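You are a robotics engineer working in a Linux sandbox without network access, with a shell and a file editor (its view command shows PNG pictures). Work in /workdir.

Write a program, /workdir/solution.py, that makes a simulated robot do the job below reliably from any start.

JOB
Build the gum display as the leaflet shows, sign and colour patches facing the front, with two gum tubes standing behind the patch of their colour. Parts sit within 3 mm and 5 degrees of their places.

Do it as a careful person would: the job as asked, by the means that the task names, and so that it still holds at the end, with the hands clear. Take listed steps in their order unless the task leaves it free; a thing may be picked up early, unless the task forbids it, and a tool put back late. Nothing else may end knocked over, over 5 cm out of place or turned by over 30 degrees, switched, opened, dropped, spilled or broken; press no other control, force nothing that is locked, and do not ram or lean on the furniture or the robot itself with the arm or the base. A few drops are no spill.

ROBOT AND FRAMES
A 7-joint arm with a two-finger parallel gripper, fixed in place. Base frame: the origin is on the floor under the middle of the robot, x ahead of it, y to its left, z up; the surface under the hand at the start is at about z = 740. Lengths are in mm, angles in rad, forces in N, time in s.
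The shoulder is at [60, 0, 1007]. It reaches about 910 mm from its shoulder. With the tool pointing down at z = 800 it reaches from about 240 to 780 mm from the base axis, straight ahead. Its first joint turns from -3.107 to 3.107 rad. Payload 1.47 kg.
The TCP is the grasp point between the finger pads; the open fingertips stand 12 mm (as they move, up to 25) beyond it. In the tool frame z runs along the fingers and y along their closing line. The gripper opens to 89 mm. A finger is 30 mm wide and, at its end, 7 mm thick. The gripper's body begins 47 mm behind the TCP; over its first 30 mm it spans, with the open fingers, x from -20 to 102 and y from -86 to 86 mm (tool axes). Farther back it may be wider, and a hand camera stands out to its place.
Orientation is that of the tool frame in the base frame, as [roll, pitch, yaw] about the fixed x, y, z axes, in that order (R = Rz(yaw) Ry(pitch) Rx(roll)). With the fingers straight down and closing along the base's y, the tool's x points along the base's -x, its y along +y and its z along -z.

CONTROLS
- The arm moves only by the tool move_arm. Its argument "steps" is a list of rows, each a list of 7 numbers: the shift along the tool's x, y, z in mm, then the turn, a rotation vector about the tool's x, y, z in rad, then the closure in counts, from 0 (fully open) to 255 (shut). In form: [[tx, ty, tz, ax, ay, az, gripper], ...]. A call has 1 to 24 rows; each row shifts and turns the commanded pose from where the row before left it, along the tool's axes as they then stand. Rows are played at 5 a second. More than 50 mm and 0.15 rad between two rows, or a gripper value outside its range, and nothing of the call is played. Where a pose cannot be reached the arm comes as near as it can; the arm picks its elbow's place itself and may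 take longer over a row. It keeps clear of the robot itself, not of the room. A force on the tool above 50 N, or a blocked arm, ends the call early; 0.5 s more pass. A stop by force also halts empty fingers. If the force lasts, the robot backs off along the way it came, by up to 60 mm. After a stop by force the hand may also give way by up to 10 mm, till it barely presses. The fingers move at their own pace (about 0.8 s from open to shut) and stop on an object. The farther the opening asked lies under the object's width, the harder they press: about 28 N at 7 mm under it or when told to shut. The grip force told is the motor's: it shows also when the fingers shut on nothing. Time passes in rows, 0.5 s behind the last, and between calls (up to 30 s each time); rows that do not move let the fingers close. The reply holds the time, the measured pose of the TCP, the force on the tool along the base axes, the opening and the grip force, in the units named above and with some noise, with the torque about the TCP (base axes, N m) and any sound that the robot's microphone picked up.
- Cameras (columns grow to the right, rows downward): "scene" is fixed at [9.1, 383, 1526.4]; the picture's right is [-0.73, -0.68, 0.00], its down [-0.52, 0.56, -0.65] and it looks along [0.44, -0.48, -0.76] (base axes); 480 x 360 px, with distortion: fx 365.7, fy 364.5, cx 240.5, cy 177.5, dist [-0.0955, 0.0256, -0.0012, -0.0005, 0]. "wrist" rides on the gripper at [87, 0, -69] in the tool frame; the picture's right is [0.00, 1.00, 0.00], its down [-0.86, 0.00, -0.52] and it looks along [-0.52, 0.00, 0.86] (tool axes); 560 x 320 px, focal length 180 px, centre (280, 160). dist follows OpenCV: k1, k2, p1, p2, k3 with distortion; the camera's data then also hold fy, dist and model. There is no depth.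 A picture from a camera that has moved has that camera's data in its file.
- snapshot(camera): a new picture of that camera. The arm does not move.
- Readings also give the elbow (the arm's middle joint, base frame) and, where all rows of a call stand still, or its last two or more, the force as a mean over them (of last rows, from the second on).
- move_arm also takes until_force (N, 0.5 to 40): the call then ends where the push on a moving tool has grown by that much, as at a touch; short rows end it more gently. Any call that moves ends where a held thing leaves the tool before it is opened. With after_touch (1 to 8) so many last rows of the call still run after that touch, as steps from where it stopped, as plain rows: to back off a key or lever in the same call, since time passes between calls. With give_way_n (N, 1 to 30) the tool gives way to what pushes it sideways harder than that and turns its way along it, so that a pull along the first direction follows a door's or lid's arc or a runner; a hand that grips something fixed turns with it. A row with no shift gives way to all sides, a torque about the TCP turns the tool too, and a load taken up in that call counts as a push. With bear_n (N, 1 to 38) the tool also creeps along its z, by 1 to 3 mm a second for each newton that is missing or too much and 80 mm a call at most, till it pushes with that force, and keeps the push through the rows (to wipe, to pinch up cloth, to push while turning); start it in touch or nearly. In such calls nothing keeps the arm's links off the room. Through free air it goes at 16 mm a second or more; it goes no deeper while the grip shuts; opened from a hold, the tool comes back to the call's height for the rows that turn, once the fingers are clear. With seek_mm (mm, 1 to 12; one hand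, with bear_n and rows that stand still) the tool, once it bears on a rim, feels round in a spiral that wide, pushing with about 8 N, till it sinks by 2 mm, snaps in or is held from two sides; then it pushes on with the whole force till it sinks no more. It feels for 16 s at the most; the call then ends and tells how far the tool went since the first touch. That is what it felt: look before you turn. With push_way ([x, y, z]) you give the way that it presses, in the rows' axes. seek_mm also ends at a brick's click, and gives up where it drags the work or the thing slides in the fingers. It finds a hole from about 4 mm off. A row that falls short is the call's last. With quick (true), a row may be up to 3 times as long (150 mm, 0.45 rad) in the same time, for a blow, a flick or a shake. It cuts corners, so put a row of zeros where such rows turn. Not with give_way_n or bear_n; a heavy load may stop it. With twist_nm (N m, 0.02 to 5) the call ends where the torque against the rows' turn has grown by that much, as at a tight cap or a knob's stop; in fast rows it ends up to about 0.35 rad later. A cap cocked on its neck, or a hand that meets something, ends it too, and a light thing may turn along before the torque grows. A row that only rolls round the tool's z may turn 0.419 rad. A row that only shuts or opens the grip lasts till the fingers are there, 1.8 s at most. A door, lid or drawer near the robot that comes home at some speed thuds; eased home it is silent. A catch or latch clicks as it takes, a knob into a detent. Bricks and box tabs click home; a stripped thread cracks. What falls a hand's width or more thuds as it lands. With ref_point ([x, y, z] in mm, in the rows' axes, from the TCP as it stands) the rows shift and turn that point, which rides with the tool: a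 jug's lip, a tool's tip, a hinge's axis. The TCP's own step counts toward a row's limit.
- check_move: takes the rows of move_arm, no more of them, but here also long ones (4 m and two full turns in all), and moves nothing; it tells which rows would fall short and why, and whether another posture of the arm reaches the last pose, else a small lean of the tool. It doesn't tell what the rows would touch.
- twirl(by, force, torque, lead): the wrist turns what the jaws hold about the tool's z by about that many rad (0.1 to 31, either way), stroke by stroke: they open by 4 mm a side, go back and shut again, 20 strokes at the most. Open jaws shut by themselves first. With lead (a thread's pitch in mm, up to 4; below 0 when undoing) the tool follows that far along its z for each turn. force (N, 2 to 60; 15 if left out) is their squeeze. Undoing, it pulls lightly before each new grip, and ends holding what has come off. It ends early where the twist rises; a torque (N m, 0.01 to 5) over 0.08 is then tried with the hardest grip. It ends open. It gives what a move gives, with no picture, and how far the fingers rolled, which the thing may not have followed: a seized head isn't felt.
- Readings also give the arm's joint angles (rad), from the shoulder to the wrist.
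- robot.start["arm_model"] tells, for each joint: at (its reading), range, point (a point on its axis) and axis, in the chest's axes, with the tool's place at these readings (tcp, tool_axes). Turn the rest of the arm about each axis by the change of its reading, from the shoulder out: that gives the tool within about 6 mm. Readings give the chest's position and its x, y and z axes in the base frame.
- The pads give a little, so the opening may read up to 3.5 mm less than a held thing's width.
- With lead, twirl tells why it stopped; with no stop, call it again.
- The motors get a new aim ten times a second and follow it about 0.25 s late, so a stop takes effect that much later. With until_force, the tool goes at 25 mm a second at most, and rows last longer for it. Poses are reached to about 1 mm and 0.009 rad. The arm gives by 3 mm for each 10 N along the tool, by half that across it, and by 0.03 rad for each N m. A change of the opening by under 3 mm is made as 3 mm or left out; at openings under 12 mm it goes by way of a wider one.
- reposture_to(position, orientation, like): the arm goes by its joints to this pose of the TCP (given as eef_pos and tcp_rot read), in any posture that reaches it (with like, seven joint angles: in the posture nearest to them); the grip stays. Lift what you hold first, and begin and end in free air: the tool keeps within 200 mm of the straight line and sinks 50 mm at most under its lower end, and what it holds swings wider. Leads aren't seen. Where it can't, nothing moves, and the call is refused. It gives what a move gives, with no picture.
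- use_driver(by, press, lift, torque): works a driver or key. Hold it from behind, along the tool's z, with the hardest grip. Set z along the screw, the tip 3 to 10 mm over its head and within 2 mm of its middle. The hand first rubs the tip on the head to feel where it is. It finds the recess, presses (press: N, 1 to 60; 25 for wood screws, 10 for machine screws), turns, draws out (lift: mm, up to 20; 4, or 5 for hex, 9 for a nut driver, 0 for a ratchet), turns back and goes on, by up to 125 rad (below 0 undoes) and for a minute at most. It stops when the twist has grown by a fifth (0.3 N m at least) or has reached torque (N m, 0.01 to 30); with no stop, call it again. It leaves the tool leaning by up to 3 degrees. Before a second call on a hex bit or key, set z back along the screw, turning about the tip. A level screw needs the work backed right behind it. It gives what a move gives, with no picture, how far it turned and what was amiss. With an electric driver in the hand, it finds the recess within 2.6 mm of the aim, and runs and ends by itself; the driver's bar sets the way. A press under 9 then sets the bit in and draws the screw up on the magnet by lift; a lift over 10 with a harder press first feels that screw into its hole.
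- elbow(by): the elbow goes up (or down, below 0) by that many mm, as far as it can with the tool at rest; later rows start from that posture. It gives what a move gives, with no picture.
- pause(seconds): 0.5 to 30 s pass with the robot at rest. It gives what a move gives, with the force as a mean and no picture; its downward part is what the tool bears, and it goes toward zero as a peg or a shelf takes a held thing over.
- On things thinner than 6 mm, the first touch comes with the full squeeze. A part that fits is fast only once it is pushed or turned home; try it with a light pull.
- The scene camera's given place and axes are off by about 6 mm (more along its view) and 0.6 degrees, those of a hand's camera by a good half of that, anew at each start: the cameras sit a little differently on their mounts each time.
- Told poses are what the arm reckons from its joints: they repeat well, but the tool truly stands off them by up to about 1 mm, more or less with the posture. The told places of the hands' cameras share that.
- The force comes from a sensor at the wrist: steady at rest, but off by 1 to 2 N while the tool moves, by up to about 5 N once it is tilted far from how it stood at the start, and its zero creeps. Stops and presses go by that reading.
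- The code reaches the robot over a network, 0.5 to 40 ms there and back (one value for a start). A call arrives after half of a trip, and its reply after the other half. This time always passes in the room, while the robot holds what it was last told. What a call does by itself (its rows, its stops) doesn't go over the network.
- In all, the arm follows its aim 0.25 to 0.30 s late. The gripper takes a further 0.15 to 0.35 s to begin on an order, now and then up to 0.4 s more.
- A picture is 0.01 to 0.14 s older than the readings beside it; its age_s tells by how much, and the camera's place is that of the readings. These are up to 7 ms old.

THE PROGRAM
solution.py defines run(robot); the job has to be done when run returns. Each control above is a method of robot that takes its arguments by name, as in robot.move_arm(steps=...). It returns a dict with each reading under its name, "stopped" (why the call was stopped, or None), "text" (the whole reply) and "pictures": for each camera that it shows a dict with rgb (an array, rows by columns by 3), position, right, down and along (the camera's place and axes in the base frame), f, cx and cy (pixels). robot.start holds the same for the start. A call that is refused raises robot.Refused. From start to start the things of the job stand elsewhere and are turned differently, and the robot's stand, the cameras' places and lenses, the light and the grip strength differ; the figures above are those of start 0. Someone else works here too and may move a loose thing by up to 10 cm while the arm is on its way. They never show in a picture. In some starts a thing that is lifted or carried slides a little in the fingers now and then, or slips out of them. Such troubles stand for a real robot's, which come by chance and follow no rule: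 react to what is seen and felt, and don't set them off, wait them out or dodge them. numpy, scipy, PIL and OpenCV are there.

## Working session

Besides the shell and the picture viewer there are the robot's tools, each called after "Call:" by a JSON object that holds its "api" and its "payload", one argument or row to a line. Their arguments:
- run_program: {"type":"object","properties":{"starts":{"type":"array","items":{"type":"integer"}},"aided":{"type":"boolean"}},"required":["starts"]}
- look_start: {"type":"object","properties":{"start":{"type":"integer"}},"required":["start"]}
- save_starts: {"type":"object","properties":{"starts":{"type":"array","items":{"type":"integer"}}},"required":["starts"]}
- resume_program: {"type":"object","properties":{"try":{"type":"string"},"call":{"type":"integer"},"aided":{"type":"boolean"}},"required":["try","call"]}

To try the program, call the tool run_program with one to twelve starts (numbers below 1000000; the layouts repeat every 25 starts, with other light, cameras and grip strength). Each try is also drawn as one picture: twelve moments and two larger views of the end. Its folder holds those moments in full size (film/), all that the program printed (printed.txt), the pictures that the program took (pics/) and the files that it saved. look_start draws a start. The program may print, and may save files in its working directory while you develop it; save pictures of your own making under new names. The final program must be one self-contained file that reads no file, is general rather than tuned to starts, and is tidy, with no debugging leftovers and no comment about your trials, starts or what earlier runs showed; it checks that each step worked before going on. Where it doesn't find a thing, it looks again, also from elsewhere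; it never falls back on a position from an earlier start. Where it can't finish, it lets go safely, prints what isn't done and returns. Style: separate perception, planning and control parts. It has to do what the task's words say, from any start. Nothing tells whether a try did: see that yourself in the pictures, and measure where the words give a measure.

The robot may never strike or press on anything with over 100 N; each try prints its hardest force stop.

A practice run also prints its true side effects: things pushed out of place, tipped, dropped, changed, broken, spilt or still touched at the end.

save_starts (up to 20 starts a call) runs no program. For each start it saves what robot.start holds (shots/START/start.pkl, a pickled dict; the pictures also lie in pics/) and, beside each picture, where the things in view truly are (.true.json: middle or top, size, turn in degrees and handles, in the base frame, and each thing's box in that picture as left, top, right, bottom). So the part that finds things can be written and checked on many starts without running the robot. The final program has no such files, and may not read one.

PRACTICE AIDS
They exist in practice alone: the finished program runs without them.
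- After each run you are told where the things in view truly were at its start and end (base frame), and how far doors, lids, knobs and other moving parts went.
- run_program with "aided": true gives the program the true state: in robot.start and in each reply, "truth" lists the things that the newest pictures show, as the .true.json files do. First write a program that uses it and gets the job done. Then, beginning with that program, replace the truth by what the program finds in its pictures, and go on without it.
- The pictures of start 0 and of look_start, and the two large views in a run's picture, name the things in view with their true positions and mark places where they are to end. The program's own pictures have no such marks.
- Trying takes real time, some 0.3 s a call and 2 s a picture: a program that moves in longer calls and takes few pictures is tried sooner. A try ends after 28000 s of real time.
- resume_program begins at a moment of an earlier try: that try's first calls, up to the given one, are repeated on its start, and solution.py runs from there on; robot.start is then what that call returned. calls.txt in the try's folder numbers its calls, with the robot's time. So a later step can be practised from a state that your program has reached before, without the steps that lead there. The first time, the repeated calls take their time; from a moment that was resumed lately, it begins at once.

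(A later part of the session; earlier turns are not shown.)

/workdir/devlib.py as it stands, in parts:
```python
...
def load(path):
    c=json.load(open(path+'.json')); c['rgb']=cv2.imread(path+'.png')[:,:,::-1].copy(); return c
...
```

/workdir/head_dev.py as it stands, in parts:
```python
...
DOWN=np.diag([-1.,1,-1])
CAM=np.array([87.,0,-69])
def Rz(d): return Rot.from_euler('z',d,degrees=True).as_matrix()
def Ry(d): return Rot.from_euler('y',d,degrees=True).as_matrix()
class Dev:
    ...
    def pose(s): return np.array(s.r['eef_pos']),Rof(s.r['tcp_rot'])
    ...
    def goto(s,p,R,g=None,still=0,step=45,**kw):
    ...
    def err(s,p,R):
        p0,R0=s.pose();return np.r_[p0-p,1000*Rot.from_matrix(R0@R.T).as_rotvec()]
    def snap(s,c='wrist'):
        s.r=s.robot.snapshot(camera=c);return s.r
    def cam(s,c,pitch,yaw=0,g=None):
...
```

Call:
{"api": "run_program", "payload": {
  "starts": [0]
}}

```text
start 0: the program ran to its end; ended at 50 s after 64 calls; force stops 0; side effects: none; picture: runs/005_start0/film.png
truly, at the start (base frame, mm): side panel middle [482.0, -235.0, 802.0], turned -90.0 degrees; side panel middle [482.0, -349.0, 802.0], turned -90.0 degrees; step block middle [462.0, 184.0, 763.0], turned -90.0 degrees; low wall middle [280.0, 157.0, 776.0], turned -90.0 degrees; medium wall middle [356.0, 157.0, 785.0], turned -90.0 degrees; tall wall middle [318.0, 157.0, 790.0], turned -90.0 degrees; lane divider middle [482.0, -197.0, 777.0], turned -90.0 degrees; lane divider middle [482.0, -273.0, 777.0], turned -90.0 degrees; lane divider middle [482.0, -311.0, 777.0], turned -90.0 degrees; sign post middle [540.0, 225.0, 820.0], turned -90.0 degrees; sign post middle [540.0, 145.0, 820.0], turned -90.0 degrees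; header sign middle [394.0, 157.0, 789.0], turned -90.0 degrees; teal gum tube middle [358.0, -198.0, 787.0], turned -55.0 degrees; teal gum tube middle [290.0, -266.0, 787.0], turned -106.0 degrees; orange gum tube middle [358.0, -334.0, 787.0], turned -21.0 degrees; orange gum tube middle [298.0, -112.0, 787.0], turned -33.0 degrees
truly, at the end (base frame, mm): side panel middle [482.0, -235.0, 802.0], turned -90.0 degrees; side panel middle [482.0, -349.0, 802.0], turned -90.0 degrees; step block middle [462.0, 184.0, 763.0], turned -90.0 degrees; low wall middle [280.0, 157.0, 776.0], turned -90.0 degrees; medium wall middle [356.0, 157.0, 785.0], turned -90.0 degrees; tall wall middle [318.0, 157.0, 790.0], turned -90.0 degrees; lane divider middle [482.0, -197.0, 777.0], turned -90.0 degrees; lane divider middle [482.0, -273.0, 777.0], turned -90.0 degrees; lane divider middle [482.0, -311.0, 777.0], turned -90.0 degrees; sign post middle [540.0, 225.0, 820.0], turned -90.0 degrees; sign post middle [540.0, 145.0, 820.0], turned -90.0 degrees; header sign middle [394.0, 157.0, 789.0], turned -90.0 degrees; teal gum tube middle [358.0, -198.0, 787.0], turned -55.0 degrees; teal gum tube middle [290.0, -266.0, 787.0], turned -106.0 degrees; orange gum tube middle [358.0, -334.0, 787.0], turned -21.0 degrees; orange gum tube middle [298.0, -112.0, 787.0], turned -33.0 degrees

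zero [-0.1  -0.2  -0.4  -0.59 -0.    0.59] [-0.2, 0.2, -0.1]
zero [-0.1  -0.2  -0.4  -0.59 -0.    0.59] [-0.2, 0.1, -0.1]
corr [-0.1  -0.2  -0.4  -0.59 -0.    0.59]
corr [ 0.   -0.3   0.6  -0.59 -0.    0.59]
corr [ 0.5   0.5  -0.5  -0.59 -0.    0.59]
corr [ 0.1   0.    0.6  -0.59 -0.    0.59]
corr [-0.2  -0.1  -0.5  -0.59 -0.    0.59]
step 0 0.3 [-0.2  -0.1  -0.5  -0.59 -0.    0.59]
step 0 0.3 [-1.6  -0.2  -0.5  -0.59 -1.    0.59]
step 0 0.3 [-1.5  -0.2  -0.5  -0.59 -0.    0.59]
step 0 0.3 [-1.5  -0.2  -0.5  -0.59 -0.    0.59]
step 0 -0.3 [-1.5  -0.2  -0.5  -0.59 -0.    0.59]
step 0 -0.3 [-1.5  -0.2  -0.5  -0.59 -0.    0.59]
step 0 -0.3 [-0.1  -0.2  -0.4  -0.59 -0.    0.59]
step 0 -0.3 [-0.1  -0.2  -0.5  -0.59 -0.    0.59]
step 0 -0.3 [-0.1  -0.3  -0.5  -0.59 -0.    0.59]
step 1 0.3 [-0.1  -0.3  -0.5  -0.59 -0.    0.59]
step 1 0.3 [-0.1  -0.3  -0.5  -0.59 -0.    0.59]
step 1 0.3 [-0.1   1.4  -0.7  -0.59 -0.    0.59]
step 1 0.3 [-0.1   1.3  -0.6  -0.59 -0.    0.59]
step 1 -0.3 [-0.1   1.3  -0.7  -0.59 -0.    0.59]
step 1 -0.3 [-0.1   0.4  -0.5  -0.59 -0.    0.59]
step 1 -0.3 [-0.1  -0.1  -0.6  -0.59 -0.    0.59]
step 1 -0.3 [-0.1  -0.1  -0.6  -0.59 -0.    0.59]
step 1 -0.3 [-0.1  -0.1  -0.6  -0.59 -0.    0.59]
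step 2 0.3 [-0.1  -0.1  -0.6  -0.59 -0.    0.59]
step 2 0.3 [-0.1  -0.1  -0.6  -0.59 -0.    0.59]
step 2 0.3 [-0.1   0.   -1.4  -0.59 -0.    0.59]
step 2 0.3 [-0.1   0.   -1.3  -0.59 -0.    0.59]
step 2 -0.3 [-0.1   0.   -1.4  -0.59 -0.    0.59]
step 2 -0.3 [-0.3   0.   -0.4  -0.59 -0.    0.59]
step 2 -0.3 [-0.2  -0.1  -0.4  -0.59 -0.    0.59]
step 2 -0.3 [-0.2  -0.1  -0.5  -0.59 -0.    0.59]
step 2 -0.3 [-0.2  -0.1  -0.4  -0.59 -0.    0.59]
rot 0.002 [-0.2  -0.1  -0.4  -0.59 -0.    0.59]
rot 0.002 [-0.2   0.1   0.5   0.59 -0.   -8.59]
rot 0.002 [-0.2   0.1   0.5   0.59 -0.   -8.59]
rot -0.002 [-0.2   0.1   0.5   0.59 -0.   -8.59]
rot -0.002 [-0.2   0.1   0.5   0.59 -0.   -8.59]
rot -0.002 [-0.2   0.1   0.5   0.41  0.    0.59]
rot -0.002 [-0.2   0.1   0.5   0.41  0.    0.59]
taken [392.7 -45.6 970.5] [ 0.  1. -0.]
50 72.1 0.1 40.4 [-0.2   0.1   0.5   0.41  0.    0.59]
100 54.0 0.0 41.6 [-0.2   0.1   0.5   0.41  0.    0.59]
150 36.7 0.0 42.9 [-0.2   0.1   0.5   0.41  0.    0.59]
200 18.9 0.0 44.1 [-0.2   0.1   0.5   0.41  0.    0.59]
220 11.9 0.1 45.5 [-0.2   0.1   0.5   0.41  0.    0.59]
240 5.9 0.0 46.7 [-0.2   0.1   0.5   0.41  0.    0.59]
255 0.0 22.7 47.9 [-0.2   0.1   0.5   0.41  0.    0.59]
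0 88.8 0.1 49.7 [-0.2   0.1   0.5   0.41  0.    0.59]
```

```bash
cd /workdir; head -6 runs/005_start0/printed.txt; cat head_dev.py > solution.py; cat >> solution.py <<'E'
def run(robot):
    d=Dev(robot)
    p=np.array([480,-45,900.]);R=DOWN
    p0,R0=d.pose()
    cmd=[p0,R0]
    def mv(v,w=(0,0,0),n=1,still=0,**kw):
        v=np.array(v,float)/n;w=np.array(w,float)/n
        rows=[]
        for i in range(n):
            rows.append([*(cmd[1].T@v),*(cmd[1].T@w),0])
            cmd[0]=cmd[0]+v;cmd[1]=Rot.from_rotvec(w).as_matrix()@cmd[1]
        d.rows(rows+[[0]*7]*still,**kw)
        print(v*n,w*n*1000,n,'err',d.err(*cmd),d.r['time'])
    mv(p-p0,n=10)
    rng=np.random.default_rng(0)
    for s in (20,5,3,2,1.3,.8):
        print('size',s)
        for i in range(5):
            v=rng.normal(size=3);v*=s/np.linalg.norm(v);mv(v)
    for s in (.1,.02,.012,.006):
        print('rot',s)
        for i in range(4):
            v=rng.normal(size=3);v*=s/np.linalg.norm(v);mv((0,0,0),v)
    print('mixed')
    for i in range(6):
        v=rng.normal(size=3)*.3;v[2]=4*(-1)**i;mv(v,rng.normal(size=3)*.002)
    print('slow')
    for i in range(4):
        mv((0,0,10*(-1)**i),n=5,until_force=10)
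    for i in range(4):
        mv((0,0,5*(-1)**i),n=16)
E
```

```text
[-0.5   0.6  -0.2  -0.59  2.    0.59]
pause [-0.1  -0.2  -0.4  -0.59 -0.    0.59] [-0.3, 0.1, -0.2]
pause [-0.1  -0.2  -0.4  -0.59 -0.    0.59] [-0.2, 0.2, 0.1]
pause [-0.1  -0.2  -0.4  -0.59 -0.    0.59] [-0.2, 0.1, 0.0]
zero [-0.1  -0.3  -0.4  -0.59 -0.    0.59] [-0.4, 0.0, 0.0]
zero [-0.1  -0.2  -0.4  -0.59 -0.    0.59] [-0.2, 0.2, -0.1]
```

Call:
{"api": "run_program", "payload": {
  "starts": [0]
}}

```text
start 0: the program ran to its end; ended at 68 s after 61 calls; force stops 0; side effects: none; picture: runs/006_start0/film.png
truly, at the start (base frame, mm): side panel middle [482.0, -235.0, 802.0], turned -90.0 degrees; side panel middle [482.0, -349.0, 802.0], turned -90.0 degrees; step block middle [462.0, 184.0, 763.0], turned -90.0 degrees; low wall middle [280.0, 157.0, 776.0], turned -90.0 degrees; medium wall middle [356.0, 157.0, 785.0], turned -90.0 degrees; tall wall middle [318.0, 157.0, 790.0], turned -90.0 degrees; lane divider middle [482.0, -197.0, 777.0], turned -90.0 degrees; lane divider middle [482.0, -273.0, 777.0], turned -90.0 degrees; lane divider middle [482.0, -311.0, 777.0], turned -90.0 degrees; sign post middle [540.0, 225.0, 820.0], turned -90.0 degrees; sign post middle [540.0, 145.0, 820.0], turned -90.0 degrees; header sign middle [394.0, 157.0, 789.0], turned -90.0 degrees; teal gum tube middle [358.0, -198.0, 787.0], turned -55.0 degrees; teal gum tube middle [290.0, -266.0, 787.0], turned -106.0 degrees; orange gum tube middle [358.0, -334.0, 787.0], turned -21.0 degrees; orange gum tube middle [298.0, -112.0, 787.0], turned -33.0 degrees
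truly, at the end (base frame, mm): side panel middle [482.0, -235.0, 802.0], turned -90.0 degrees; side panel middle [482.0, -349.0, 802.0], turned -90.0 degrees; step block middle [462.0, 184.0, 763.0], turned -90.0 degrees; low wall middle [280.0, 157.0, 776.0], turned -90.0 degrees; medium wall middle [356.0, 157.0, 785.0], turned -90.0 degrees; tall wall middle [318.0, 157.0, 790.0], turned -90.0 degrees; lane divider middle [482.0, -197.0, 777.0], turned -90.0 degrees; lane divider middle [482.0, -273.0, 777.0], turned -90.0 degrees; lane divider middle [482.0, -311.0, 777.0], turned -90.0 degrees; sign post middle [540.0, 225.0, 820.0], turned -90.0 degrees; sign post middle [540.0, 145.0, 820.0], turned -90.0 degrees; header sign middle [394.0, 157.0, 789.0], turned -90.0 degrees; teal gum tube middle [358.0, -198.0, 787.0], turned -55.0 degrees; teal gum tube middle [290.0, -266.0, 787.0], turned -106.0 degrees; orange gum tube middle [358.0, -334.0, 787.0], turned -21.0 degrees; orange gum tube middle [298.0, -112.0, 787.0], turned -33.0 degrees
15 -0.42  1.   -0.    2.19] 27.5
rot 0.1
[0. 0. 0.] [-17.33  94.96 -26.1 ] 1 err [-1.09 -0.45 -0.02 -1.33 -3.65 -2.87] 29.1
[0. 0. 0.] [-56.96  19.35  79.88] 1 err [-1.09 -0.95  0.18  3.91 -1.34 -0.18] 29.8
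[0. 0. 0.] [ 10.94 -39.77 -91.1 ] 1 err [-1.09 -0.05 -0.32  1.91  0.16 -1.  ] 30.6
[0. 0. 0.] [-78.39  28.12  55.36] 1 err [-1.19 -0.65 -0.32  0.14  1.74  2.89] 32.2
rot 0.02
[0. 0. 0.] [ -2.36 -15.41  12.53] 1 err [-0.79 -0.85  0.28  3.57  5.18 -0.7 ] 33.1
[0. 0. 0.] [-16.09  -8.96   7.8 ] 1 err [-1.19 -0.85 -0.22  3.97 -0.14 -0.16] 33.9
[0. 0. 0.] [-19.1    3.28  -4.94] 1 err [-0.89 -0.65 -0.02  4.02  3.19 -3.74] 34.7
[0. 0. 0.] [ 9.03 -6.26 16.71] 1 err [-0.99 -0.75 -0.02  2.08  2.68 -1.97] 35.5
rot 0.012
[0. 0. 0.] [ 4.75 -5.19  9.72] 1 err [-0.89 -0.85  0.18  2.56  1.08 -4.04] 36.2
[0. 0. 0.] [5.41 6.28 8.68] 1 err [-0.99 -0.85 -0.02  3.78  2.15 -4.24] 37.0
[0. 0. 0.] [8.17 8.76 0.78] 1 err [-0.89 -0.95  0.08  0.32 -1.33  3.57] 37.8
[0. 0. 0.] [-10.53  -1.    -5.68] 1 err [-0.79 -0.85  0.08  0.88 -0.85 -0.93] 38.6
rot 0.006
[0. 0. 0.] [-5.49  1.   -2.2 ] 1 err [-0.79 -0.85  0.08  4.38 -1.94  3.44] 39.3
[0. 0. 0.] [-4.15 -4.2   1.08] 1 err [-0.69 -0.65  0.08  3.78 -2.96  1.78] 40.1
[0. 0. 0.] [ 1.57  5.79 -0.06] 1 err [-0.69 -0.75  0.08  1.65  3.24  2.82] 40.9
[0. 0. 0.] [2.99 4.02 3.3 ] 1 err [-0.69 -0.75 -0.02 -1.33 -0.79 -2.48] 41.7
mixed
[-0.71  0.37  4.  ] [0.85 0.74 0.77] 1 err [-0.78 -0.12  0.08 -2.18 -1.53 -3.24] 42.5
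[ 0.1  -0.11 -4.  ] [-0.22 -1.61  2.16] 1 err [-0.97 -0.01 -0.02 -2.06  2.07 -3.4 ] 43.2
[-0.09  0.03  4.  ] [-1.02 -0.02 -2.97] 1 err [-0.99 -0.13 -0.52 -0.94  0.1  -1.43] 44.0
[ 0.09 -0.03 -4.  ] [-4.8   1.03 -0.6 ] 1 err [-0.88 -0.3   0.18  3.76  1.07  0.16] 44.8
[-0.16 -0.07  4.  ] [-0.1   0.17 -2.97] 1 err [-0.42 -0.13 -0.22  3.95 -1.11  1.14] 45.6
[ 0.49  0.28 -4.  ] [0.1  1.83 0.74] 1 err [-1.11 -0.61 -0.52  3.77 -0.94  2.39] 46.3
slow
[ 0.  0. 10.] [0. 0. 0.] 5 err [-0.51  0.19  0.18  3.86 -2.94  2.39] 47.9
[  0.   0. -10.] [0. 0. 0.] 5 err [-0.31 -0.51 -0.22  3.77 -0.94  2.39] 49.5
[ 0.  0. 10.] [0. 0. 0.] 5 err [-0.31 -0.11  0.08  3.86 -2.94  2.39] 51.1
[  0.   0. -10.] [0. 0. 0.] 5 err [-0.51 -0.61 -0.02  3.77 -0.94  2.39] 52.6
[0. 0. 5.] [0. 0. 0.] 16 err [-0.21 -0.91 -0.52  3.86 -2.94  0.39] 56.4
[ 0.  0. -5.] [0. 0. 0.] 16 err [-0.51 -0.71 -0.12  3.86 -2.94  2.39] 60.2
[0. 0. 5.] [0. 0. 0.] 16 err [-0.31 -0.71 -0.72  3.86 -2.94  0.39] 64.0
[ 0.  0. -5.] [0. 0. 0.] 16 err [-0.21 -0.61  0.18  3.86 -2.94  2.39] 67.8
```

```bash
cd /workdir; head -32 $(ls -d runs/*/ | tail -1)printed.txt
```

```text
[ 199.8  241.7 -169.2] [0. 0. 0.] 10 err [-1.1 -1.5 -0.1  1.  -1.   0. ] 3.4
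size 20
[ 3.78 -3.97 19.24] [0. 0. 0.] 1 err [-0.38 -0.23 -0.34  1.   -0.    2.19] 5.0
[  3.2  -16.36  11.05] [0. 0. 0.] 1 err [-0.88 -0.47 -0.28  1.   -0.    2.19] 5.7
[14.83 10.77 -8.  ] [0. 0. 0.] 1 err [-0.41  0.56  0.12  1.   -0.    2.19] 6.5
[-17.93  -8.83   0.59] [0. 0. 0.] 1 err [-0.68 -0.11 -0.36  1.   -1.    2.19] 7.3
[-17.57  -1.65  -9.41] [0. 0. 0.] 1 err [-0.21 -0.55 -0.05  1.   -1.    2.19] 8.1
size 5
[-3.79 -2.82 -1.64] [0. 0. 0.] 1 err [-0.32  0.16  0.29  1.   -0.    2.19] 8.8
[ 1.82  4.62 -0.57] [0. 0. 0.] 1 err [-0.74 -0.46 -0.24  1.   -0.    2.19] 9.6
[ 4.38 -2.13  1.13] [0. 0. 0.] 1 err [-0.52 -0.12 -0.47  1.   -0.   -0.  ] 10.4
[ 3.85  0.4  -3.17] [0. 0. 0.] 1 err [-0.47  0.18 -0.    1.   -1.    2.19] 11.2
[-4.38 -2.17  1.05] [0. 0. 0.] 1 err [-0.39 -0.35 -0.15  1.   -0.    2.19] 11.9
size 3
[-2.9  -0.6  -0.46] [0. 0. 0.] 1 err [-0.29 -0.25  0.21  1.   -1.    2.19] 12.7
[2.38 0.94 1.56] [0. 0. 0.] 1 err [-0.67 -0.49 -0.45  1.   -0.    2.19] 13.5
[-1.91 -0.38  2.29] [0. 0. 0.] 1 err [-0.56 -0.12 -0.24  1.   -1.    2.19] 14.3
[ 1.81 -1.53  1.84] [0. 0. 0.] 1 err [-0.77 -0.09  0.12  1.   -1.    2.19] 15.1
[2.56 1.48 0.5 ] [0. 0. 0.] 1 err [-0.13 -0.27 -0.48  1.   -0.    2.19] 15.8
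size 2
[-0.25  1.18  1.59] [0. 0. 0.] 1 err [-0.68 -0.36 -0.27  1.   -1.    2.19] 16.6
[1.6  1.16 0.32] [0. 0. 0.] 1 err [-0.77 -0.42 -0.89  1.   -0.    2.19] 17.4
[-1.76 -0.01  0.95] [0. 0. 0.] 1 err [-0.41 -0.31 -0.54  1.   -0.    2.19] 18.2
[-1.82  0.56  0.61] [0. 0. 0.] 1 err [-0.89  0.23  0.35  1.   -1.    2.19] 18.9
[ 0.91 -1.55 -0.87] [0. 0. 0.] 1 err [-0.41  0.08  0.02  1.   -1.    2.19] 19.7
size 1.3
[-0.26 -0.71  1.06] [0. 0. 0.] 1 err [-1.04 -0.21 -0.04  1.   -0.    2.19] 20.5
[-0.99  0.66 -0.52] [0. 0. 0.] 1 err [-0.35 -0.57  0.28  1.   -0.    2.19] 21.3
[0.95 0.8  0.38] [0. 0. 0.] 1 err [-0.2  -0.36 -0.2   1.   -0.    2.19] 22.1
[-1.24  0.03  0.39] [0. 0. 0.] 1 err [-0.56 -0.39 -0.69  1.   -0.    2.19] 22.8
[ 0.6  -0.37  1.09] [0. 0. 0.] 1 err [-1.26 -0.12 -0.58  1.   -0.    2.19] 23.6
size 0.8
```

```bash
cd /workdir; cat head_dev.py > solution.py; cat >> solution.py <<'E'
def run(robot):
    d=Dev(robot)
    p=np.array([480,-45,900.]);R=Rz(20)@DOWN
    d.goto(p,R,still=4)
    def mv(v,w=(0,0,0),n=1,still=4,**kw):
        p0,R0=d.pose()
        v=np.array(v,float)/n;w=np.array(w,float)/n
        d.rows([[*(R0.T@v),*(R0.T@w),0]]*n+[[0]*7]*still,**kw)
        e=d.err(p0,R0)
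        print(v*n,w*n*1000,n,'got',e,'tool',R0.T@e[:3])
    rng=np.random.default_rng(0)
    for s in (10,2):
        for i in range(6):
            v=rng.normal(size=3);v*=s/np.linalg.norm(v);mv(v)
    for i in range(8): mv((.3,0,0))
    for i in range(3): mv((0,0,-5))
    for s in (.05,.02):
        for i in range(4):
            v=rng.normal(size=3);v*=s/np.linalg.norm(v);mv((0,0,0),v)
    for i in range(6):
        q=p+rng.normal(size=3)*(5 if i<3 else .4);Q=Rot.from_rotvec(rng.normal(size=3)*(.01 if i<3 else .002)).as_matrix()@R
        try:
            d.r=robot.reposture_to(position=q.tolist(),orientation=Rot.from_matrix(Q).as_euler('xyz').tolist(),like=d.r['joint angles'])
        except robot.Refused as e: print(e)
        e=d.err(q,Q);d.rows([[0]*7]*3)
        print('repo',e,d.err(q,Q),d.r['time'])
E
```

```text
(no output)
```

Call:
{"api": "run_program", "payload": {
  "starts": [0]
}}

```text
start 0: the program ran to its end; ended at 64 s after 44 calls; force stops 0; side effects: none; picture: runs/007_start0/film.png
truly, at the start (base frame, mm): side panel middle [482.0, -235.0, 802.0], turned -90.0 degrees; side panel middle [482.0, -349.0, 802.0], turned -90.0 degrees; step block middle [462.0, 184.0, 763.0], turned -90.0 degrees; low wall middle [280.0, 157.0, 776.0], turned -90.0 degrees; medium wall middle [356.0, 157.0, 785.0], turned -90.0 degrees; tall wall middle [318.0, 157.0, 790.0], turned -90.0 degrees; lane divider middle [482.0, -197.0, 777.0], turned -90.0 degrees; lane divider middle [482.0, -273.0, 777.0], turned -90.0 degrees; lane divider middle [482.0, -311.0, 777.0], turned -90.0 degrees; sign post middle [540.0, 225.0, 820.0], turned -90.0 degrees; sign post middle [540.0, 145.0, 820.0], turned -90.0 degrees; header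 sign middle [394.0, 157.0, 789.0], turned -90.0 degrees; teal gum tube middle [358.0, -198.0, 787.0], turned -55.0 degrees; teal gum tube middle [290.0, -266.0, 787.0], turned -106.0 degrees; orange gum tube middle [358.0, -334.0, 787.0], turned -21.0 degrees; orange gum tube middle [298.0, -112.0, 787.0], turned -33.0 degrees
truly, at the end (base frame, mm): side panel middle [482.0, -235.0, 802.0], turned -90.0 degrees; side panel middle [482.0, -349.0, 802.0], turned -90.0 degrees; step block middle [462.0, 184.0, 763.0], turned -90.0 degrees; low wall middle [280.0, 157.0, 776.0], turned -90.0 degrees; medium wall middle [356.0, 157.0, 785.0], turned -90.0 degrees; tall wall middle [318.0, 157.0, 790.0], turned -90.0 degrees; lane divider middle [482.0, -197.0, 777.0], turned -90.0 degrees; lane divider middle [482.0, -273.0, 777.0], turned -90.0 degrees; lane divider middle [482.0, -311.0, 777.0], turned -90.0 degrees; sign post middle [540.0, 225.0, 820.0], turned -90.0 degrees; sign post middle [540.0, 145.0, 820.0], turned -90.0 degrees; header sign middle [394.0, 157.0, 789.0], turned -90.0 degrees; teal gum tube middle [358.0, -198.0, 787.0], turned -55.0 degrees; teal gum tube middle [290.0, -266.0, 787.0], turned -106.0 degrees; orange gum tube middle [358.0, -334.0, 787.0], turned -21.0 degrees; orange gum tube middle [298.0, -112.0, 787.0], turned -33.0 degrees
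 -0.87  0.42] [0. 0. 0.] 1 got [-1.3  0.1 -0.4  0.   0.   0. ] tool [1.19 0.54 0.4 ]
[-1.94 -0.4  -0.31] [0. 0. 0.] 1 got [-2.1 -0.7  0.2  0.   0.   0. ] tool [ 2.21  0.06 -0.2 ]
[1.59 0.63 1.04] [0. 0. 0.] 1 got [1.8 0.6 0.7 0.  0.  0. ] tool [-1.9  -0.05 -0.7 ]
[0.3 0.  0. ] [0. 0. 0.] 1 got [ 0.  -0.1  0.   0.   0.   0. ] tool [ 0.03 -0.09 -0.  ]
[0.3 0.  0. ] [0. 0. 0.] 1 got [0. 0. 0. 0. 0. 0.] tool [0. 0. 0.]
[0.3 0.  0. ] [0. 0. 0.] 1 got [0. 0. 0. 0. 0. 0.] tool [0. 0. 0.]
[0.3 0.  0. ] [0. 0. 0.] 1 got [ 0.7 -0.5  0.1  0.   0.   0. ] tool [-0.49 -0.71 -0.1 ]
[0.3 0.  0. ] [0. 0. 0.] 1 got [0.9 0.4 0.1 0.  0.  0. ] tool [-0.98  0.07 -0.1 ]
[0.3 0.  0. ] [0. 0. 0.] 1 got [0. 0. 0. 0. 0. 0.] tool [0. 0. 0.]
[0.3 0.  0. ] [0. 0. 0.] 1 got [0. 0. 0. 0. 0. 0.] tool [0. 0. 0.]
[0.3 0.  0. ] [0. 0. 0.] 1 got [ 0.8 -0.5 -0.1  0.   0.   0. ] tool [-0.58 -0.74  0.1 ]
[ 0.  0. -5.] [0. 0. 0.] 1 got [ 0.2  0.3 -4.7  0.   0.   0. ] tool [-0.29  0.21  4.7 ]
[ 0.  0. -5.] [0. 0. 0.] 1 got [ 0.1  0.  -5.   0.   0.   0. ] tool [-0.09 -0.04  5.  ]
[ 0.  0. -5.] [0. 0. 0.] 1 got [-0.5  0.1 -5.1  0.   0.   0. ] tool [0.44 0.26 5.1 ]
[0. 0. 0.] [-31.77  -6.3   38.09] 1 got [  0.     0.2   -0.1  -32.44 -10.39  42.03] tool [-0.07  0.19  0.1 ]
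[0. 0. 0.] [ 30.21 -25.47  30.63] 1 got [  0.    -0.6    0.1   31.86 -21.21  26.29] tool [ 0.23 -0.56 -0.08]
[0. 0. 0.] [42.63 24.75  8.38] 1 got [ 0.    0.4   0.   41.4  22.95 13.32] tool [-0.16  0.37  0.  ]
[0. 0. 0.] [-6.37 29.6  39.79] 1 got [ 0.   -0.4   0.   -1.31 28.2  38.14] tool [ 0.17 -0.36 -0.02]
[0. 0. 0.] [15.95 11.64  3.16] 1 got [-0.1   0.4   0.1  12.95 12.1  -0.04] tool [-0.09  0.41 -0.08]
[0. 0. 0.] [-17.57  -0.06   9.55] 1 got [  0.1   -0.3    0.   -18.34   0.76  11.15] tool [ 0.05 -0.31 -0.02]
[0. 0. 0.] [-18.22   5.59   6.08] 1 got [  0.1    0.2    0.   -18.     6.4    9.27] tool [-0.18  0.13  0.  ]
[0. 0. 0.] [  9.13 -15.53  -8.68] 1 got [ -0.1   -0.2    0.1   12.76 -13.64  -9.09] tool [ 0.18 -0.13 -0.1 ]
repo [-0.42  0.45 -0.2  -3.37  3.27  2.14] [-0.42  0.15 -0.3  -3.37  3.26  4.14] 54.0
repo [-0.12  0.3  -0.37 -4.15 -0.58  1.81] [-0.12  0.3  -0.37 -4.15 -0.58  1.81] 56.1
repo [-0.32 -0.11 -0.01  2.32  2.61 -0.83] [-0.32  0.19 -0.31  3.25  2.96  1.17] 58.1
repo [ 0.18  0.1  -0.18 -3.48  3.29  3.71] [ 0.18  0.1  -0.18 -3.48  3.29  3.71] 60.1
repo [ 0.21 -0.35 -0.23 -1.43 -3.39 -3.86] [ 0.11 -0.25 -0.23 -0.49 -3.05 -1.85] 62.1
repo [ 0.21 -0.03 -0.13 -3.28  2.02 -0.53] [ 0.11 -0.03 -0.03 -3.28  2.02 -0.53] 64.0
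```

```bash
cd /workdir; cat head_dev.py > solution.py; cat >> solution.py <<'E'
import pickle
def run(robot):
    d=Dev(robot)
    p=np.array([480,-45,900.]);R=Rz(20)@DOWN
    d.goto(p,R,still=4)
    log=[]
    def mv(v,w=(0,0,0),n=1,still=3,**kw):
        p0,R0=d.pose()
        v=np.array(v,float)/n;w=np.array(w,float)/n
        d.rows([[*(R0.T@v),*(R0.T@w),0]]*n+[[0]*7]*still,**kw)
        log.append((v,w,d.r['eef_pos'],d.r['tcp_rot'],d.r['joint angles']))
    rng=np.random.default_rng(0)
    c=np.zeros(3)
    for i in range(70):
        q=rng.uniform(-2,2,3);q[2]*=0;mv(q-c);c=q
    c=np.zeros(3)
    for i in range(70):
        q=rng.uniform(-.015,.015,3);mv((0,0,0),q-c);c=q
    pickle.dump(log,open('log.pkl','wb'))
E
```

```text
(no output)
```

Call:
{"api": "run_program", "payload": {
  "starts": [0]
}}

```text
start 0: the program ran to its end; ended at 196 s after 141 calls; force stops 0; side effects: none; picture: runs/008_start0/film.png
truly, at the start (base frame, mm): side panel middle [482.0, -235.0, 802.0], turned -90.0 degrees; side panel middle [482.0, -349.0, 802.0], turned -90.0 degrees; step block middle [462.0, 184.0, 763.0], turned -90.0 degrees; low wall middle [280.0, 157.0, 776.0], turned -90.0 degrees; medium wall middle [356.0, 157.0, 785.0], turned -90.0 degrees; tall wall middle [318.0, 157.0, 790.0], turned -90.0 degrees; lane divider middle [482.0, -197.0, 777.0], turned -90.0 degrees; lane divider middle [482.0, -273.0, 777.0], turned -90.0 degrees; lane divider middle [482.0, -311.0, 777.0], turned -90.0 degrees; sign post middle [540.0, 225.0, 820.0], turned -90.0 degrees; sign post middle [540.0, 145.0, 820.0], turned -90.0 degrees; header sign middle [394.0, 157.0, 789.0], turned -90.0 degrees; teal gum tube middle [358.0,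 -198.0, 787.0], turned -55.0 degrees; teal gum tube middle [290.0, -266.0, 787.0], turned -106.0 degrees; orange gum tube middle [358.0, -334.0, 787.0], turned -21.0 degrees; orange gum tube middle [298.0, -112.0, 787.0], turned -33.0 degrees
truly, at the end (base frame, mm): side panel middle [482.0, -235.0, 802.0], turned -90.0 degrees; side panel middle [482.0, -349.0, 802.0], turned -90.0 degrees; step block middle [462.0, 184.0, 763.0], turned -90.0 degrees; low wall middle [280.0, 157.0, 776.0], turned -90.0 degrees; medium wall middle [356.0, 157.0, 785.0], turned -90.0 degrees; tall wall middle [318.0, 157.0, 790.0], turned -90.0 degrees; lane divider middle [482.0, -197.0, 777.0], turned -90.0 degrees; lane divider middle [482.0, -273.0, 777.0], turned -90.0 degrees; lane divider middle [482.0, -311.0, 777.0], turned -90.0 degrees; sign post middle [540.0, 225.0, 820.0], turned -90.0 degrees; sign post middle [540.0, 145.0, 820.0], turned -90.0 degrees; header sign middle [394.0, 157.0, 789.0], turned -90.0 degrees; teal gum tube middle [358.0, -198.0, 787.0], turned -55.0 degrees; teal gum tube middle [290.0, -266.0, 787.0], turned -106.0 degrees; orange gum tube middle [358.0, -334.0, 787.0], turned -21.0 degrees; orange gum tube middle [298.0, -112.0, 787.0], turned -33.0 degrees
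```

```bash
cd /workdir; python3 -c "import matplotlib; print(matplotlib.__version__)"; python3 - <<'E'
import pickle,glob,numpy as np,cv2
from scipy.spatial.transform import Rotation as Rot
f=sorted(glob.glob('runs/*/**/log.pkl',recursive=True))[-1];print(f)
L=pickle.load(open(f,'rb'))
P=np.array([l[2] for l in L[:70]]);P-=P.mean(0)
Rs=Rot.from_euler('xyz',[l[3] for l in L[70:]]);W=(Rs*Rs.mean().inv()).as_rotvec()*1000
im=np.full((400,1600,3),255,np.uint8)
for k,(A,s) in enumerate(((P[:,:2],70),(W[:,:2],9),(W[:,[0,2]],9),(W[:,1:],9))):
    for a in A: cv2.circle(im,(int(200+400*k+a[0]*s),int(200-a[1]*s)),3,(0,0,200),1)
    cv2.line(im,(400*k,0),(400*k,400),(0,0,0))
cv2.imwrite('tmp/a.png',im)
E
```

```text
runs/008_start0/log.pklTraceback (most recent call last):
  File "<string>", line 1, in <module>
    import matplotlib; print(matplotlib.__version__)
    ^^^^^^^^^^^^^^^^^
ModuleNotFoundError: No module named 'matplotlib'
```

View /workdir/tmp/a.png

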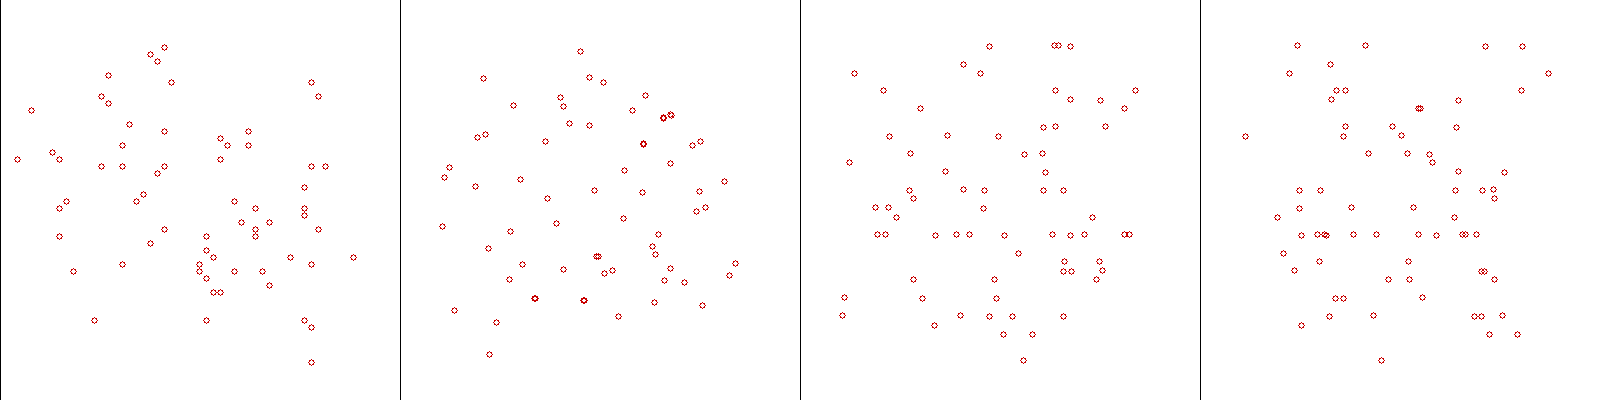

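```bash
cd /workdir; python3 - <<'E'
import pickle,glob,numpy as np,cv2
np.set_printoptions(precision=2,suppress=True,linewidth=150)
from scipy.spatial.transform import Rotation as Rot
L=pickle.load(open('runs/008_start0/log.pkl','rb'))
P=np.array([l[2] for l in L[:70]]);C=np.cumsum([l[0] for l in L[:70]],0);E=P-C;E-=E.mean(0)
Rs=Rot.from_euler('xyz',[l[3] for l in L[70:]]);W=(Rs*Rs.mean().inv()).as_rotvec()*1000
CW=np.cumsum([l[1] for l in L[70:]],0)*1000;EW=W-CW;EW-=EW.mean(0)
print(E.std(0),EW.std(0),abs(E).max(0),abs(EW).max(0))
dP=np.diff(P,axis=0);dW=np.diff(W,axis=0)
im=np.full((400,1600,3),255,np.uint8)
for k,(A,s) in enumerate(((dP[:,:2],45),(E[:,:2],200),(dW[:,:2],6),(EW[:,:2],30))):
    for a in A: cv2.circle(im,(int(200+400*k+a[0]*s),int(200-a[1]*s)),3,(0,0,200),1)
    cv2.line(im,(400*k,0),(400*k,400),(0,0,0))
cv2.imwrite('tmp/a.png',im)
for i in range(1,22): print(L[70+i][1]*1000,dW[i-1],EW[i])
E
```

```text
[0.3  0.37 0.14] [2.48 2.7  2.82] [0.68 0.86 0.31] [6.22 5.97 5.34]
[16.46 -9.01  9.97] [10.6  -5.77  5.  ] [-3.09  0.24 -2.34]
[ 4.43 11.54 15.53] [ 5.8   5.33 17.03] [-1.72 -5.97 -0.83]
[ -3.23  13.29 -23.56] [ -4.25  17.53 -26.05] [-2.74 -1.74 -3.33]
[-20.77 -25.35  22.24] [-15.89 -27.09  21.94] [ 2.14 -3.48 -3.63]
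[ 16.82  12.79 -21.16] [ 11.94  10.82 -17.92] [-2.73 -5.44 -0.39]
[ 1.19 -5.36 16.42] [ 0.23  0.06 18.  ] [-3.69 -0.03  1.2 ]
[-6.4   5.68  2.36] [-5.75  6.41  0.02] [-3.05  0.7  -1.15]
[-11.03   2.14 -17.77] [-11.44   2.33 -17.93] [-3.45  0.89 -1.31]
[21.46 -2.7  23.74] [23.53 -8.52 22.94] [-1.39 -4.94 -2.12]
[-18.76  14.23  -5.63] [-19.19  19.54   0.06] [-1.82  0.38  3.57]
[ 8.95 -4.48 -5.94] [ 6.91 -7.02 -9.05] [-3.86 -2.15  0.46]
[  5.22   3.   -16.13] [  6.43   6.57 -18.05] [-2.65  1.41 -1.46]
[  5.4  -15.96   7.81] [  5.46 -18.2   11.04] [-2.58 -0.84  1.77]
[ 4.77 11.98  4.8 ] [ 8.04  7.17 -0.  ] [ 0.69 -5.65 -3.03]
[-17.14   2.89 -11.96] [-18.22   9.35  -9.01] [-0.39  0.81 -0.08]
[ 8.57 -2.65 21.37] [ 7.1  -8.05 17.99] [-1.87 -4.58 -3.46]
[-11.58   0.22 -17.22] [-6.13  5.21 -8.99] [3.59 0.4  4.77]
[  1.2  -11.38   9.48] [ -1.47 -11.17   0.  ] [ 0.92  0.61 -4.71]
[ -7.49  -0.32 -16.23] [-12.66  -0.25  -8.96] [-4.25  0.68  2.56]
[18.95 13.35  4.16] [24.59 11.97 -0.08] [ 1.39 -0.7  -1.68]
[-1.22 -0.92 25.29] [ 0.8   0.46 30.  ] [3.41 0.68 3.03]
```

View /workdir/tmp/a.png

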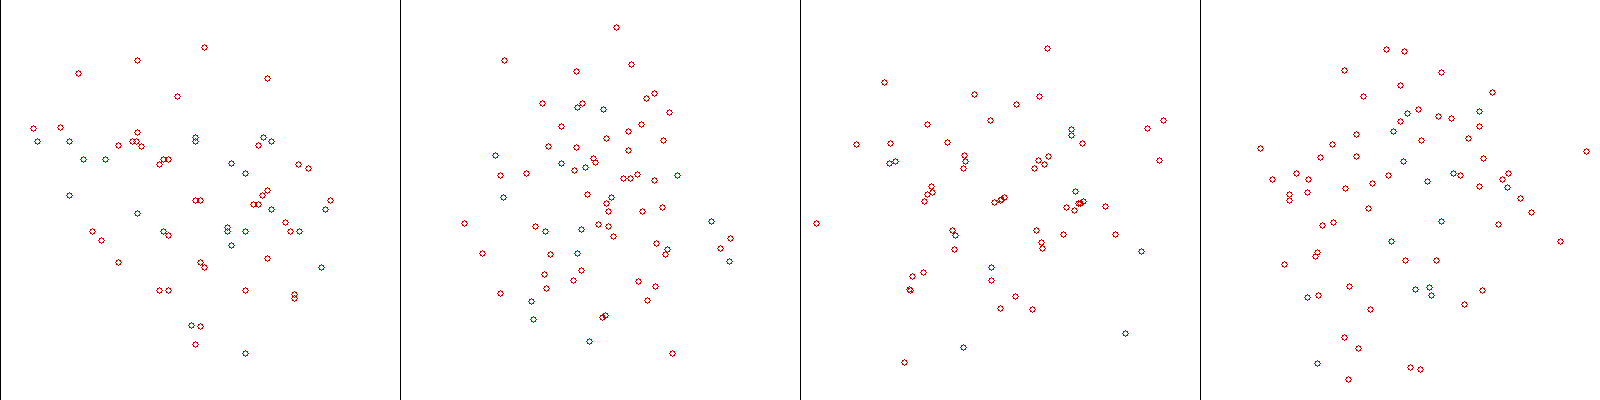

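```bash
cd /workdir; cat head_dev.py > solution.py; cat >> solution.py <<'E'
def run(robot):
    d=Dev(robot)
    def look(t,dist,yaw,pitch=0):
        R=Rz(yaw)@Ry(-pitch)@DOWN
        a=R@np.array([-.515,0,.857])
        c=np.array(t,float)-a*dist
        p=c-R@CAM
        d.goto(p,R,still=3);d.snap()
        print(t,yaw,p,d.err(p,R)[:3],d.r['joint angles'])
    def up(yaw): d.goto([450,-45,1000],Rz(yaw)@DOWN)
    up(0);up(10)
    B=[505,-45,765]
    look(B,200,10);look(B,190,10,-20);up(60);look(B,260,90);look(B,240,90,-20)
    up(170);look(B,200,180);look(B,190,180,-20);look(B,170,180,-25)
    up(260);look(B,260,270);look(B,240,270,-20)
    # panels from +y
    look([482,-200,790],190,270,10);look([482,-230,820],150,270,10);look([482,-310,810],180,270,0)
    # posts, block
    d.goto([480,0,1000],Rz(270)@DOWN)
    d.goto([480,180,1020],Rz(270)@DOWN);look([540,185,860],190,270);
    d.goto([480,180,1020],Rz(180)@DOWN);look([540,185,860],190,180);look([430,170,790],260,180);look([330,157,800],200,180,-10)
    d.goto([400,150,1020],Rz(90)@DOWN);look([340,120,800],190,90)
    d.goto([400,150,1020],Rz(35)@DOWN);look([320,157,790],200,35);look([350,157,800],170,35)
    d.goto([400,0,1020],Rz(90)@DOWN);d.goto([450,-250,1000],Rz(90)@DOWN);look([482,-340,810],170,90,15);look([482,-340,810],170,90,-10)
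    d.goto([400,-250,1000],Rz(0)@DOWN);look([450,-270,800],190,0);look([320,-220,800],200,0,-15)
E
```

```text
(no output)
```

Call:
{"api": "run_program", "payload": {
  "starts": [0]
}}

```text
start 0: the program crashed; ended at 7 s after 4 calls; force stops 0; side effects: none; picture: runs/009_start0/film.png
truly, at the start (base frame, mm): side panel middle [482.0, -235.0, 802.0], turned -90.0 degrees; side panel middle [482.0, -349.0, 802.0], turned -90.0 degrees; step block middle [462.0, 184.0, 763.0], turned -90.0 degrees; low wall middle [280.0, 157.0, 776.0], turned -90.0 degrees; medium wall middle [356.0, 157.0, 785.0], turned -90.0 degrees; tall wall middle [318.0, 157.0, 790.0], turned -90.0 degrees; lane divider middle [482.0, -197.0, 777.0], turned -90.0 degrees; lane divider middle [482.0, -273.0, 777.0], turned -90.0 degrees; lane divider middle [482.0, -311.0, 777.0], turned -90.0 degrees; sign post middle [540.0, 225.0, 820.0], turned -90.0 degrees; sign post middle [540.0, 145.0, 820.0], turned -90.0 degrees; header sign middle [394.0, 157.0, 789.0], turned -90.0 degrees; teal gum tube middle [358.0, -198.0, 787.0], turned -55.0 degrees; teal gum tube middle [290.0, -266.0, 787.0], turned -106.0 degrees; orange gum tube middle [358.0, -334.0, 787.0], turned -21.0 degrees; orange gum tube middle [298.0, -112.0, 787.0], turned -33.0 degrees
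truly, at the end (base frame, mm): side panel middle [482.0, -235.0, 802.0], turned -90.0 degrees; side panel middle [482.0, -349.0, 802.0], turned -90.0 degrees; step block middle [462.0, 184.0, 763.0], turned -90.0 degrees; low wall middle [280.0, 157.0, 776.0], turned -90.0 degrees; medium wall middle [356.0, 157.0, 785.0], turned -90.0 degrees; tall wall middle [318.0, 157.0, 790.0], turned -90.0 degrees; lane divider middle [482.0, -197.0, 777.0], turned -90.0 degrees; lane divider middle [482.0, -273.0, 777.0], turned -90.0 degrees; lane divider middle [482.0, -311.0, 777.0], turned -90.0 degrees; sign post middle [540.0, 225.0, 820.0], turned -90.0 degrees; sign post middle [540.0, 145.0, 820.0], turned -90.0 degrees; header sign middle [394.0, 157.0, 789.0], turned -90.0 degrees; teal gum tube middle [358.0, -198.0, 787.0], turned -55.0 degrees; teal gum tube middle [290.0, -266.0, 787.0], turned -106.0 degrees; orange gum tube middle [358.0, -334.0, 787.0], turned -21.0 degrees; orange gum tube middle [298.0, -112.0, 787.0], turned -33.0 degrees
Traceback (most recent call last):
  File "solution.py", line 46, in run
    look(B,200,10);look(B,190,10,-20);up(60);look(B,260,90);look(B,240,90,-20)
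    ~~~~^^^^^^^^^^
  File "solution.py", line 42, in look
    print(t,yaw,p,d.err(p,R)[:3],d.r['joint angles'])
                  ~~~~~^^^^^
  File "solution.py", line 28, in err
    p0,R0=s.pose();return np.r_[p0-p,1000*Rot.from_matrix(R0@R.T).as_rotvec()]
          ~~~~~~^^
  File "solution.py", line 11, in pose
    def pose(s): return np.array(s.r['eef_pos']),Rof(s.r['tcp_rot'])
                                 ~~~^^^^^^^^^^^
KeyError: 'eef_pos'
```

```bash
cd /workdir; cat > montage.py <<'E'
import sys,glob,cv2,numpy as np
def montage(fs,out,cols=3,s=1.0,flip=True):
    ims=[]
    for f in fs:
        im=cv2.imread(f)
        if flip and 'wrist' in f: im=im[::-1,::-1].copy()
        if 'scene' in f: im=cv2.copyMakeBorder(im[20:340],0,0,40,40,0)
        im=cv2.resize(im,None,fx=s,fy=s,interpolation=cv2.INTER_CUBIC if s>=1 else cv2.INTER_AREA)
        cv2.putText(im,f.split('/')[-1][:-4],(3,14),0,.5,(0,255,255),1);ims.append(im)
    while len(ims)%cols: ims.append(ims[0]*0)
    cv2.imwrite(out,np.vstack([np.hstack(ims[i:i+cols]) for i in range(0,len(ims),cols)]))
if __name__=='__main__':
    montage(sys.argv[3:],'tmp/a.png',int(sys.argv[1]),float(sys.argv[2]))
E
python3 montage.py 4 0.85 $(ls runs/009_start0/pics/*wrist.png | tail -n +2)
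```

```text
(no output)
```

View /workdir/tmp/a.png

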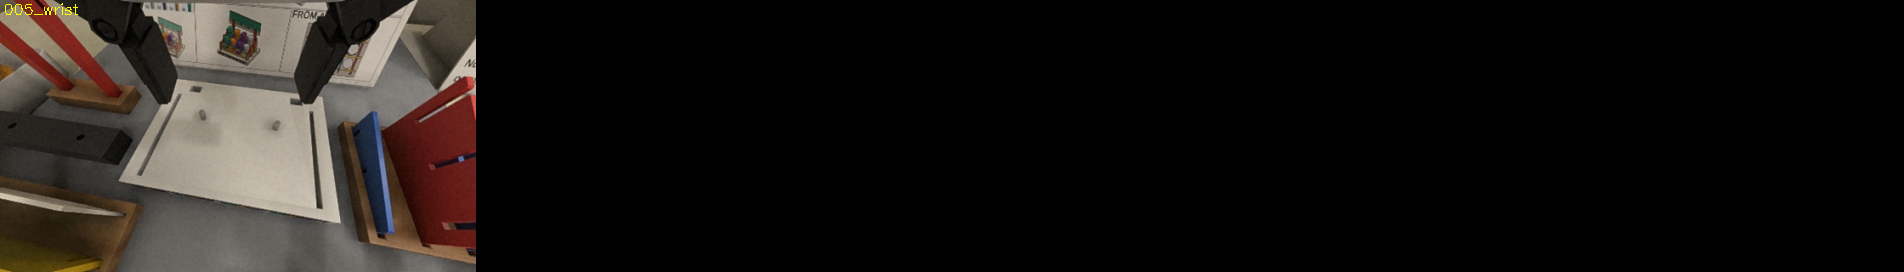

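```bash
cd /workdir; python3 - <<'E'
for f in ('head_dev.py','solution.py'):
    s=open(f).read()
    s=s.replace("s.r=s.robot.snapshot(camera=c);return s.r","k=s.robot.snapshot(camera=c)['pictures'][c];p,R=s.pose();s.mount=np.r_[R.T@(k['position']-p),R.T@k['along'],R.T@k['right']];return k")
    s=s.replace("print(t,yaw,p,d.err(p,R)[:3],d.r['joint angles'])","print(yaw,d.err(p,R)[:3],d.r['joint angles'][-1],np.round(d.mount,3).tolist())")
    open(f,'w').write(s)
E
```

```text
(no output)
```

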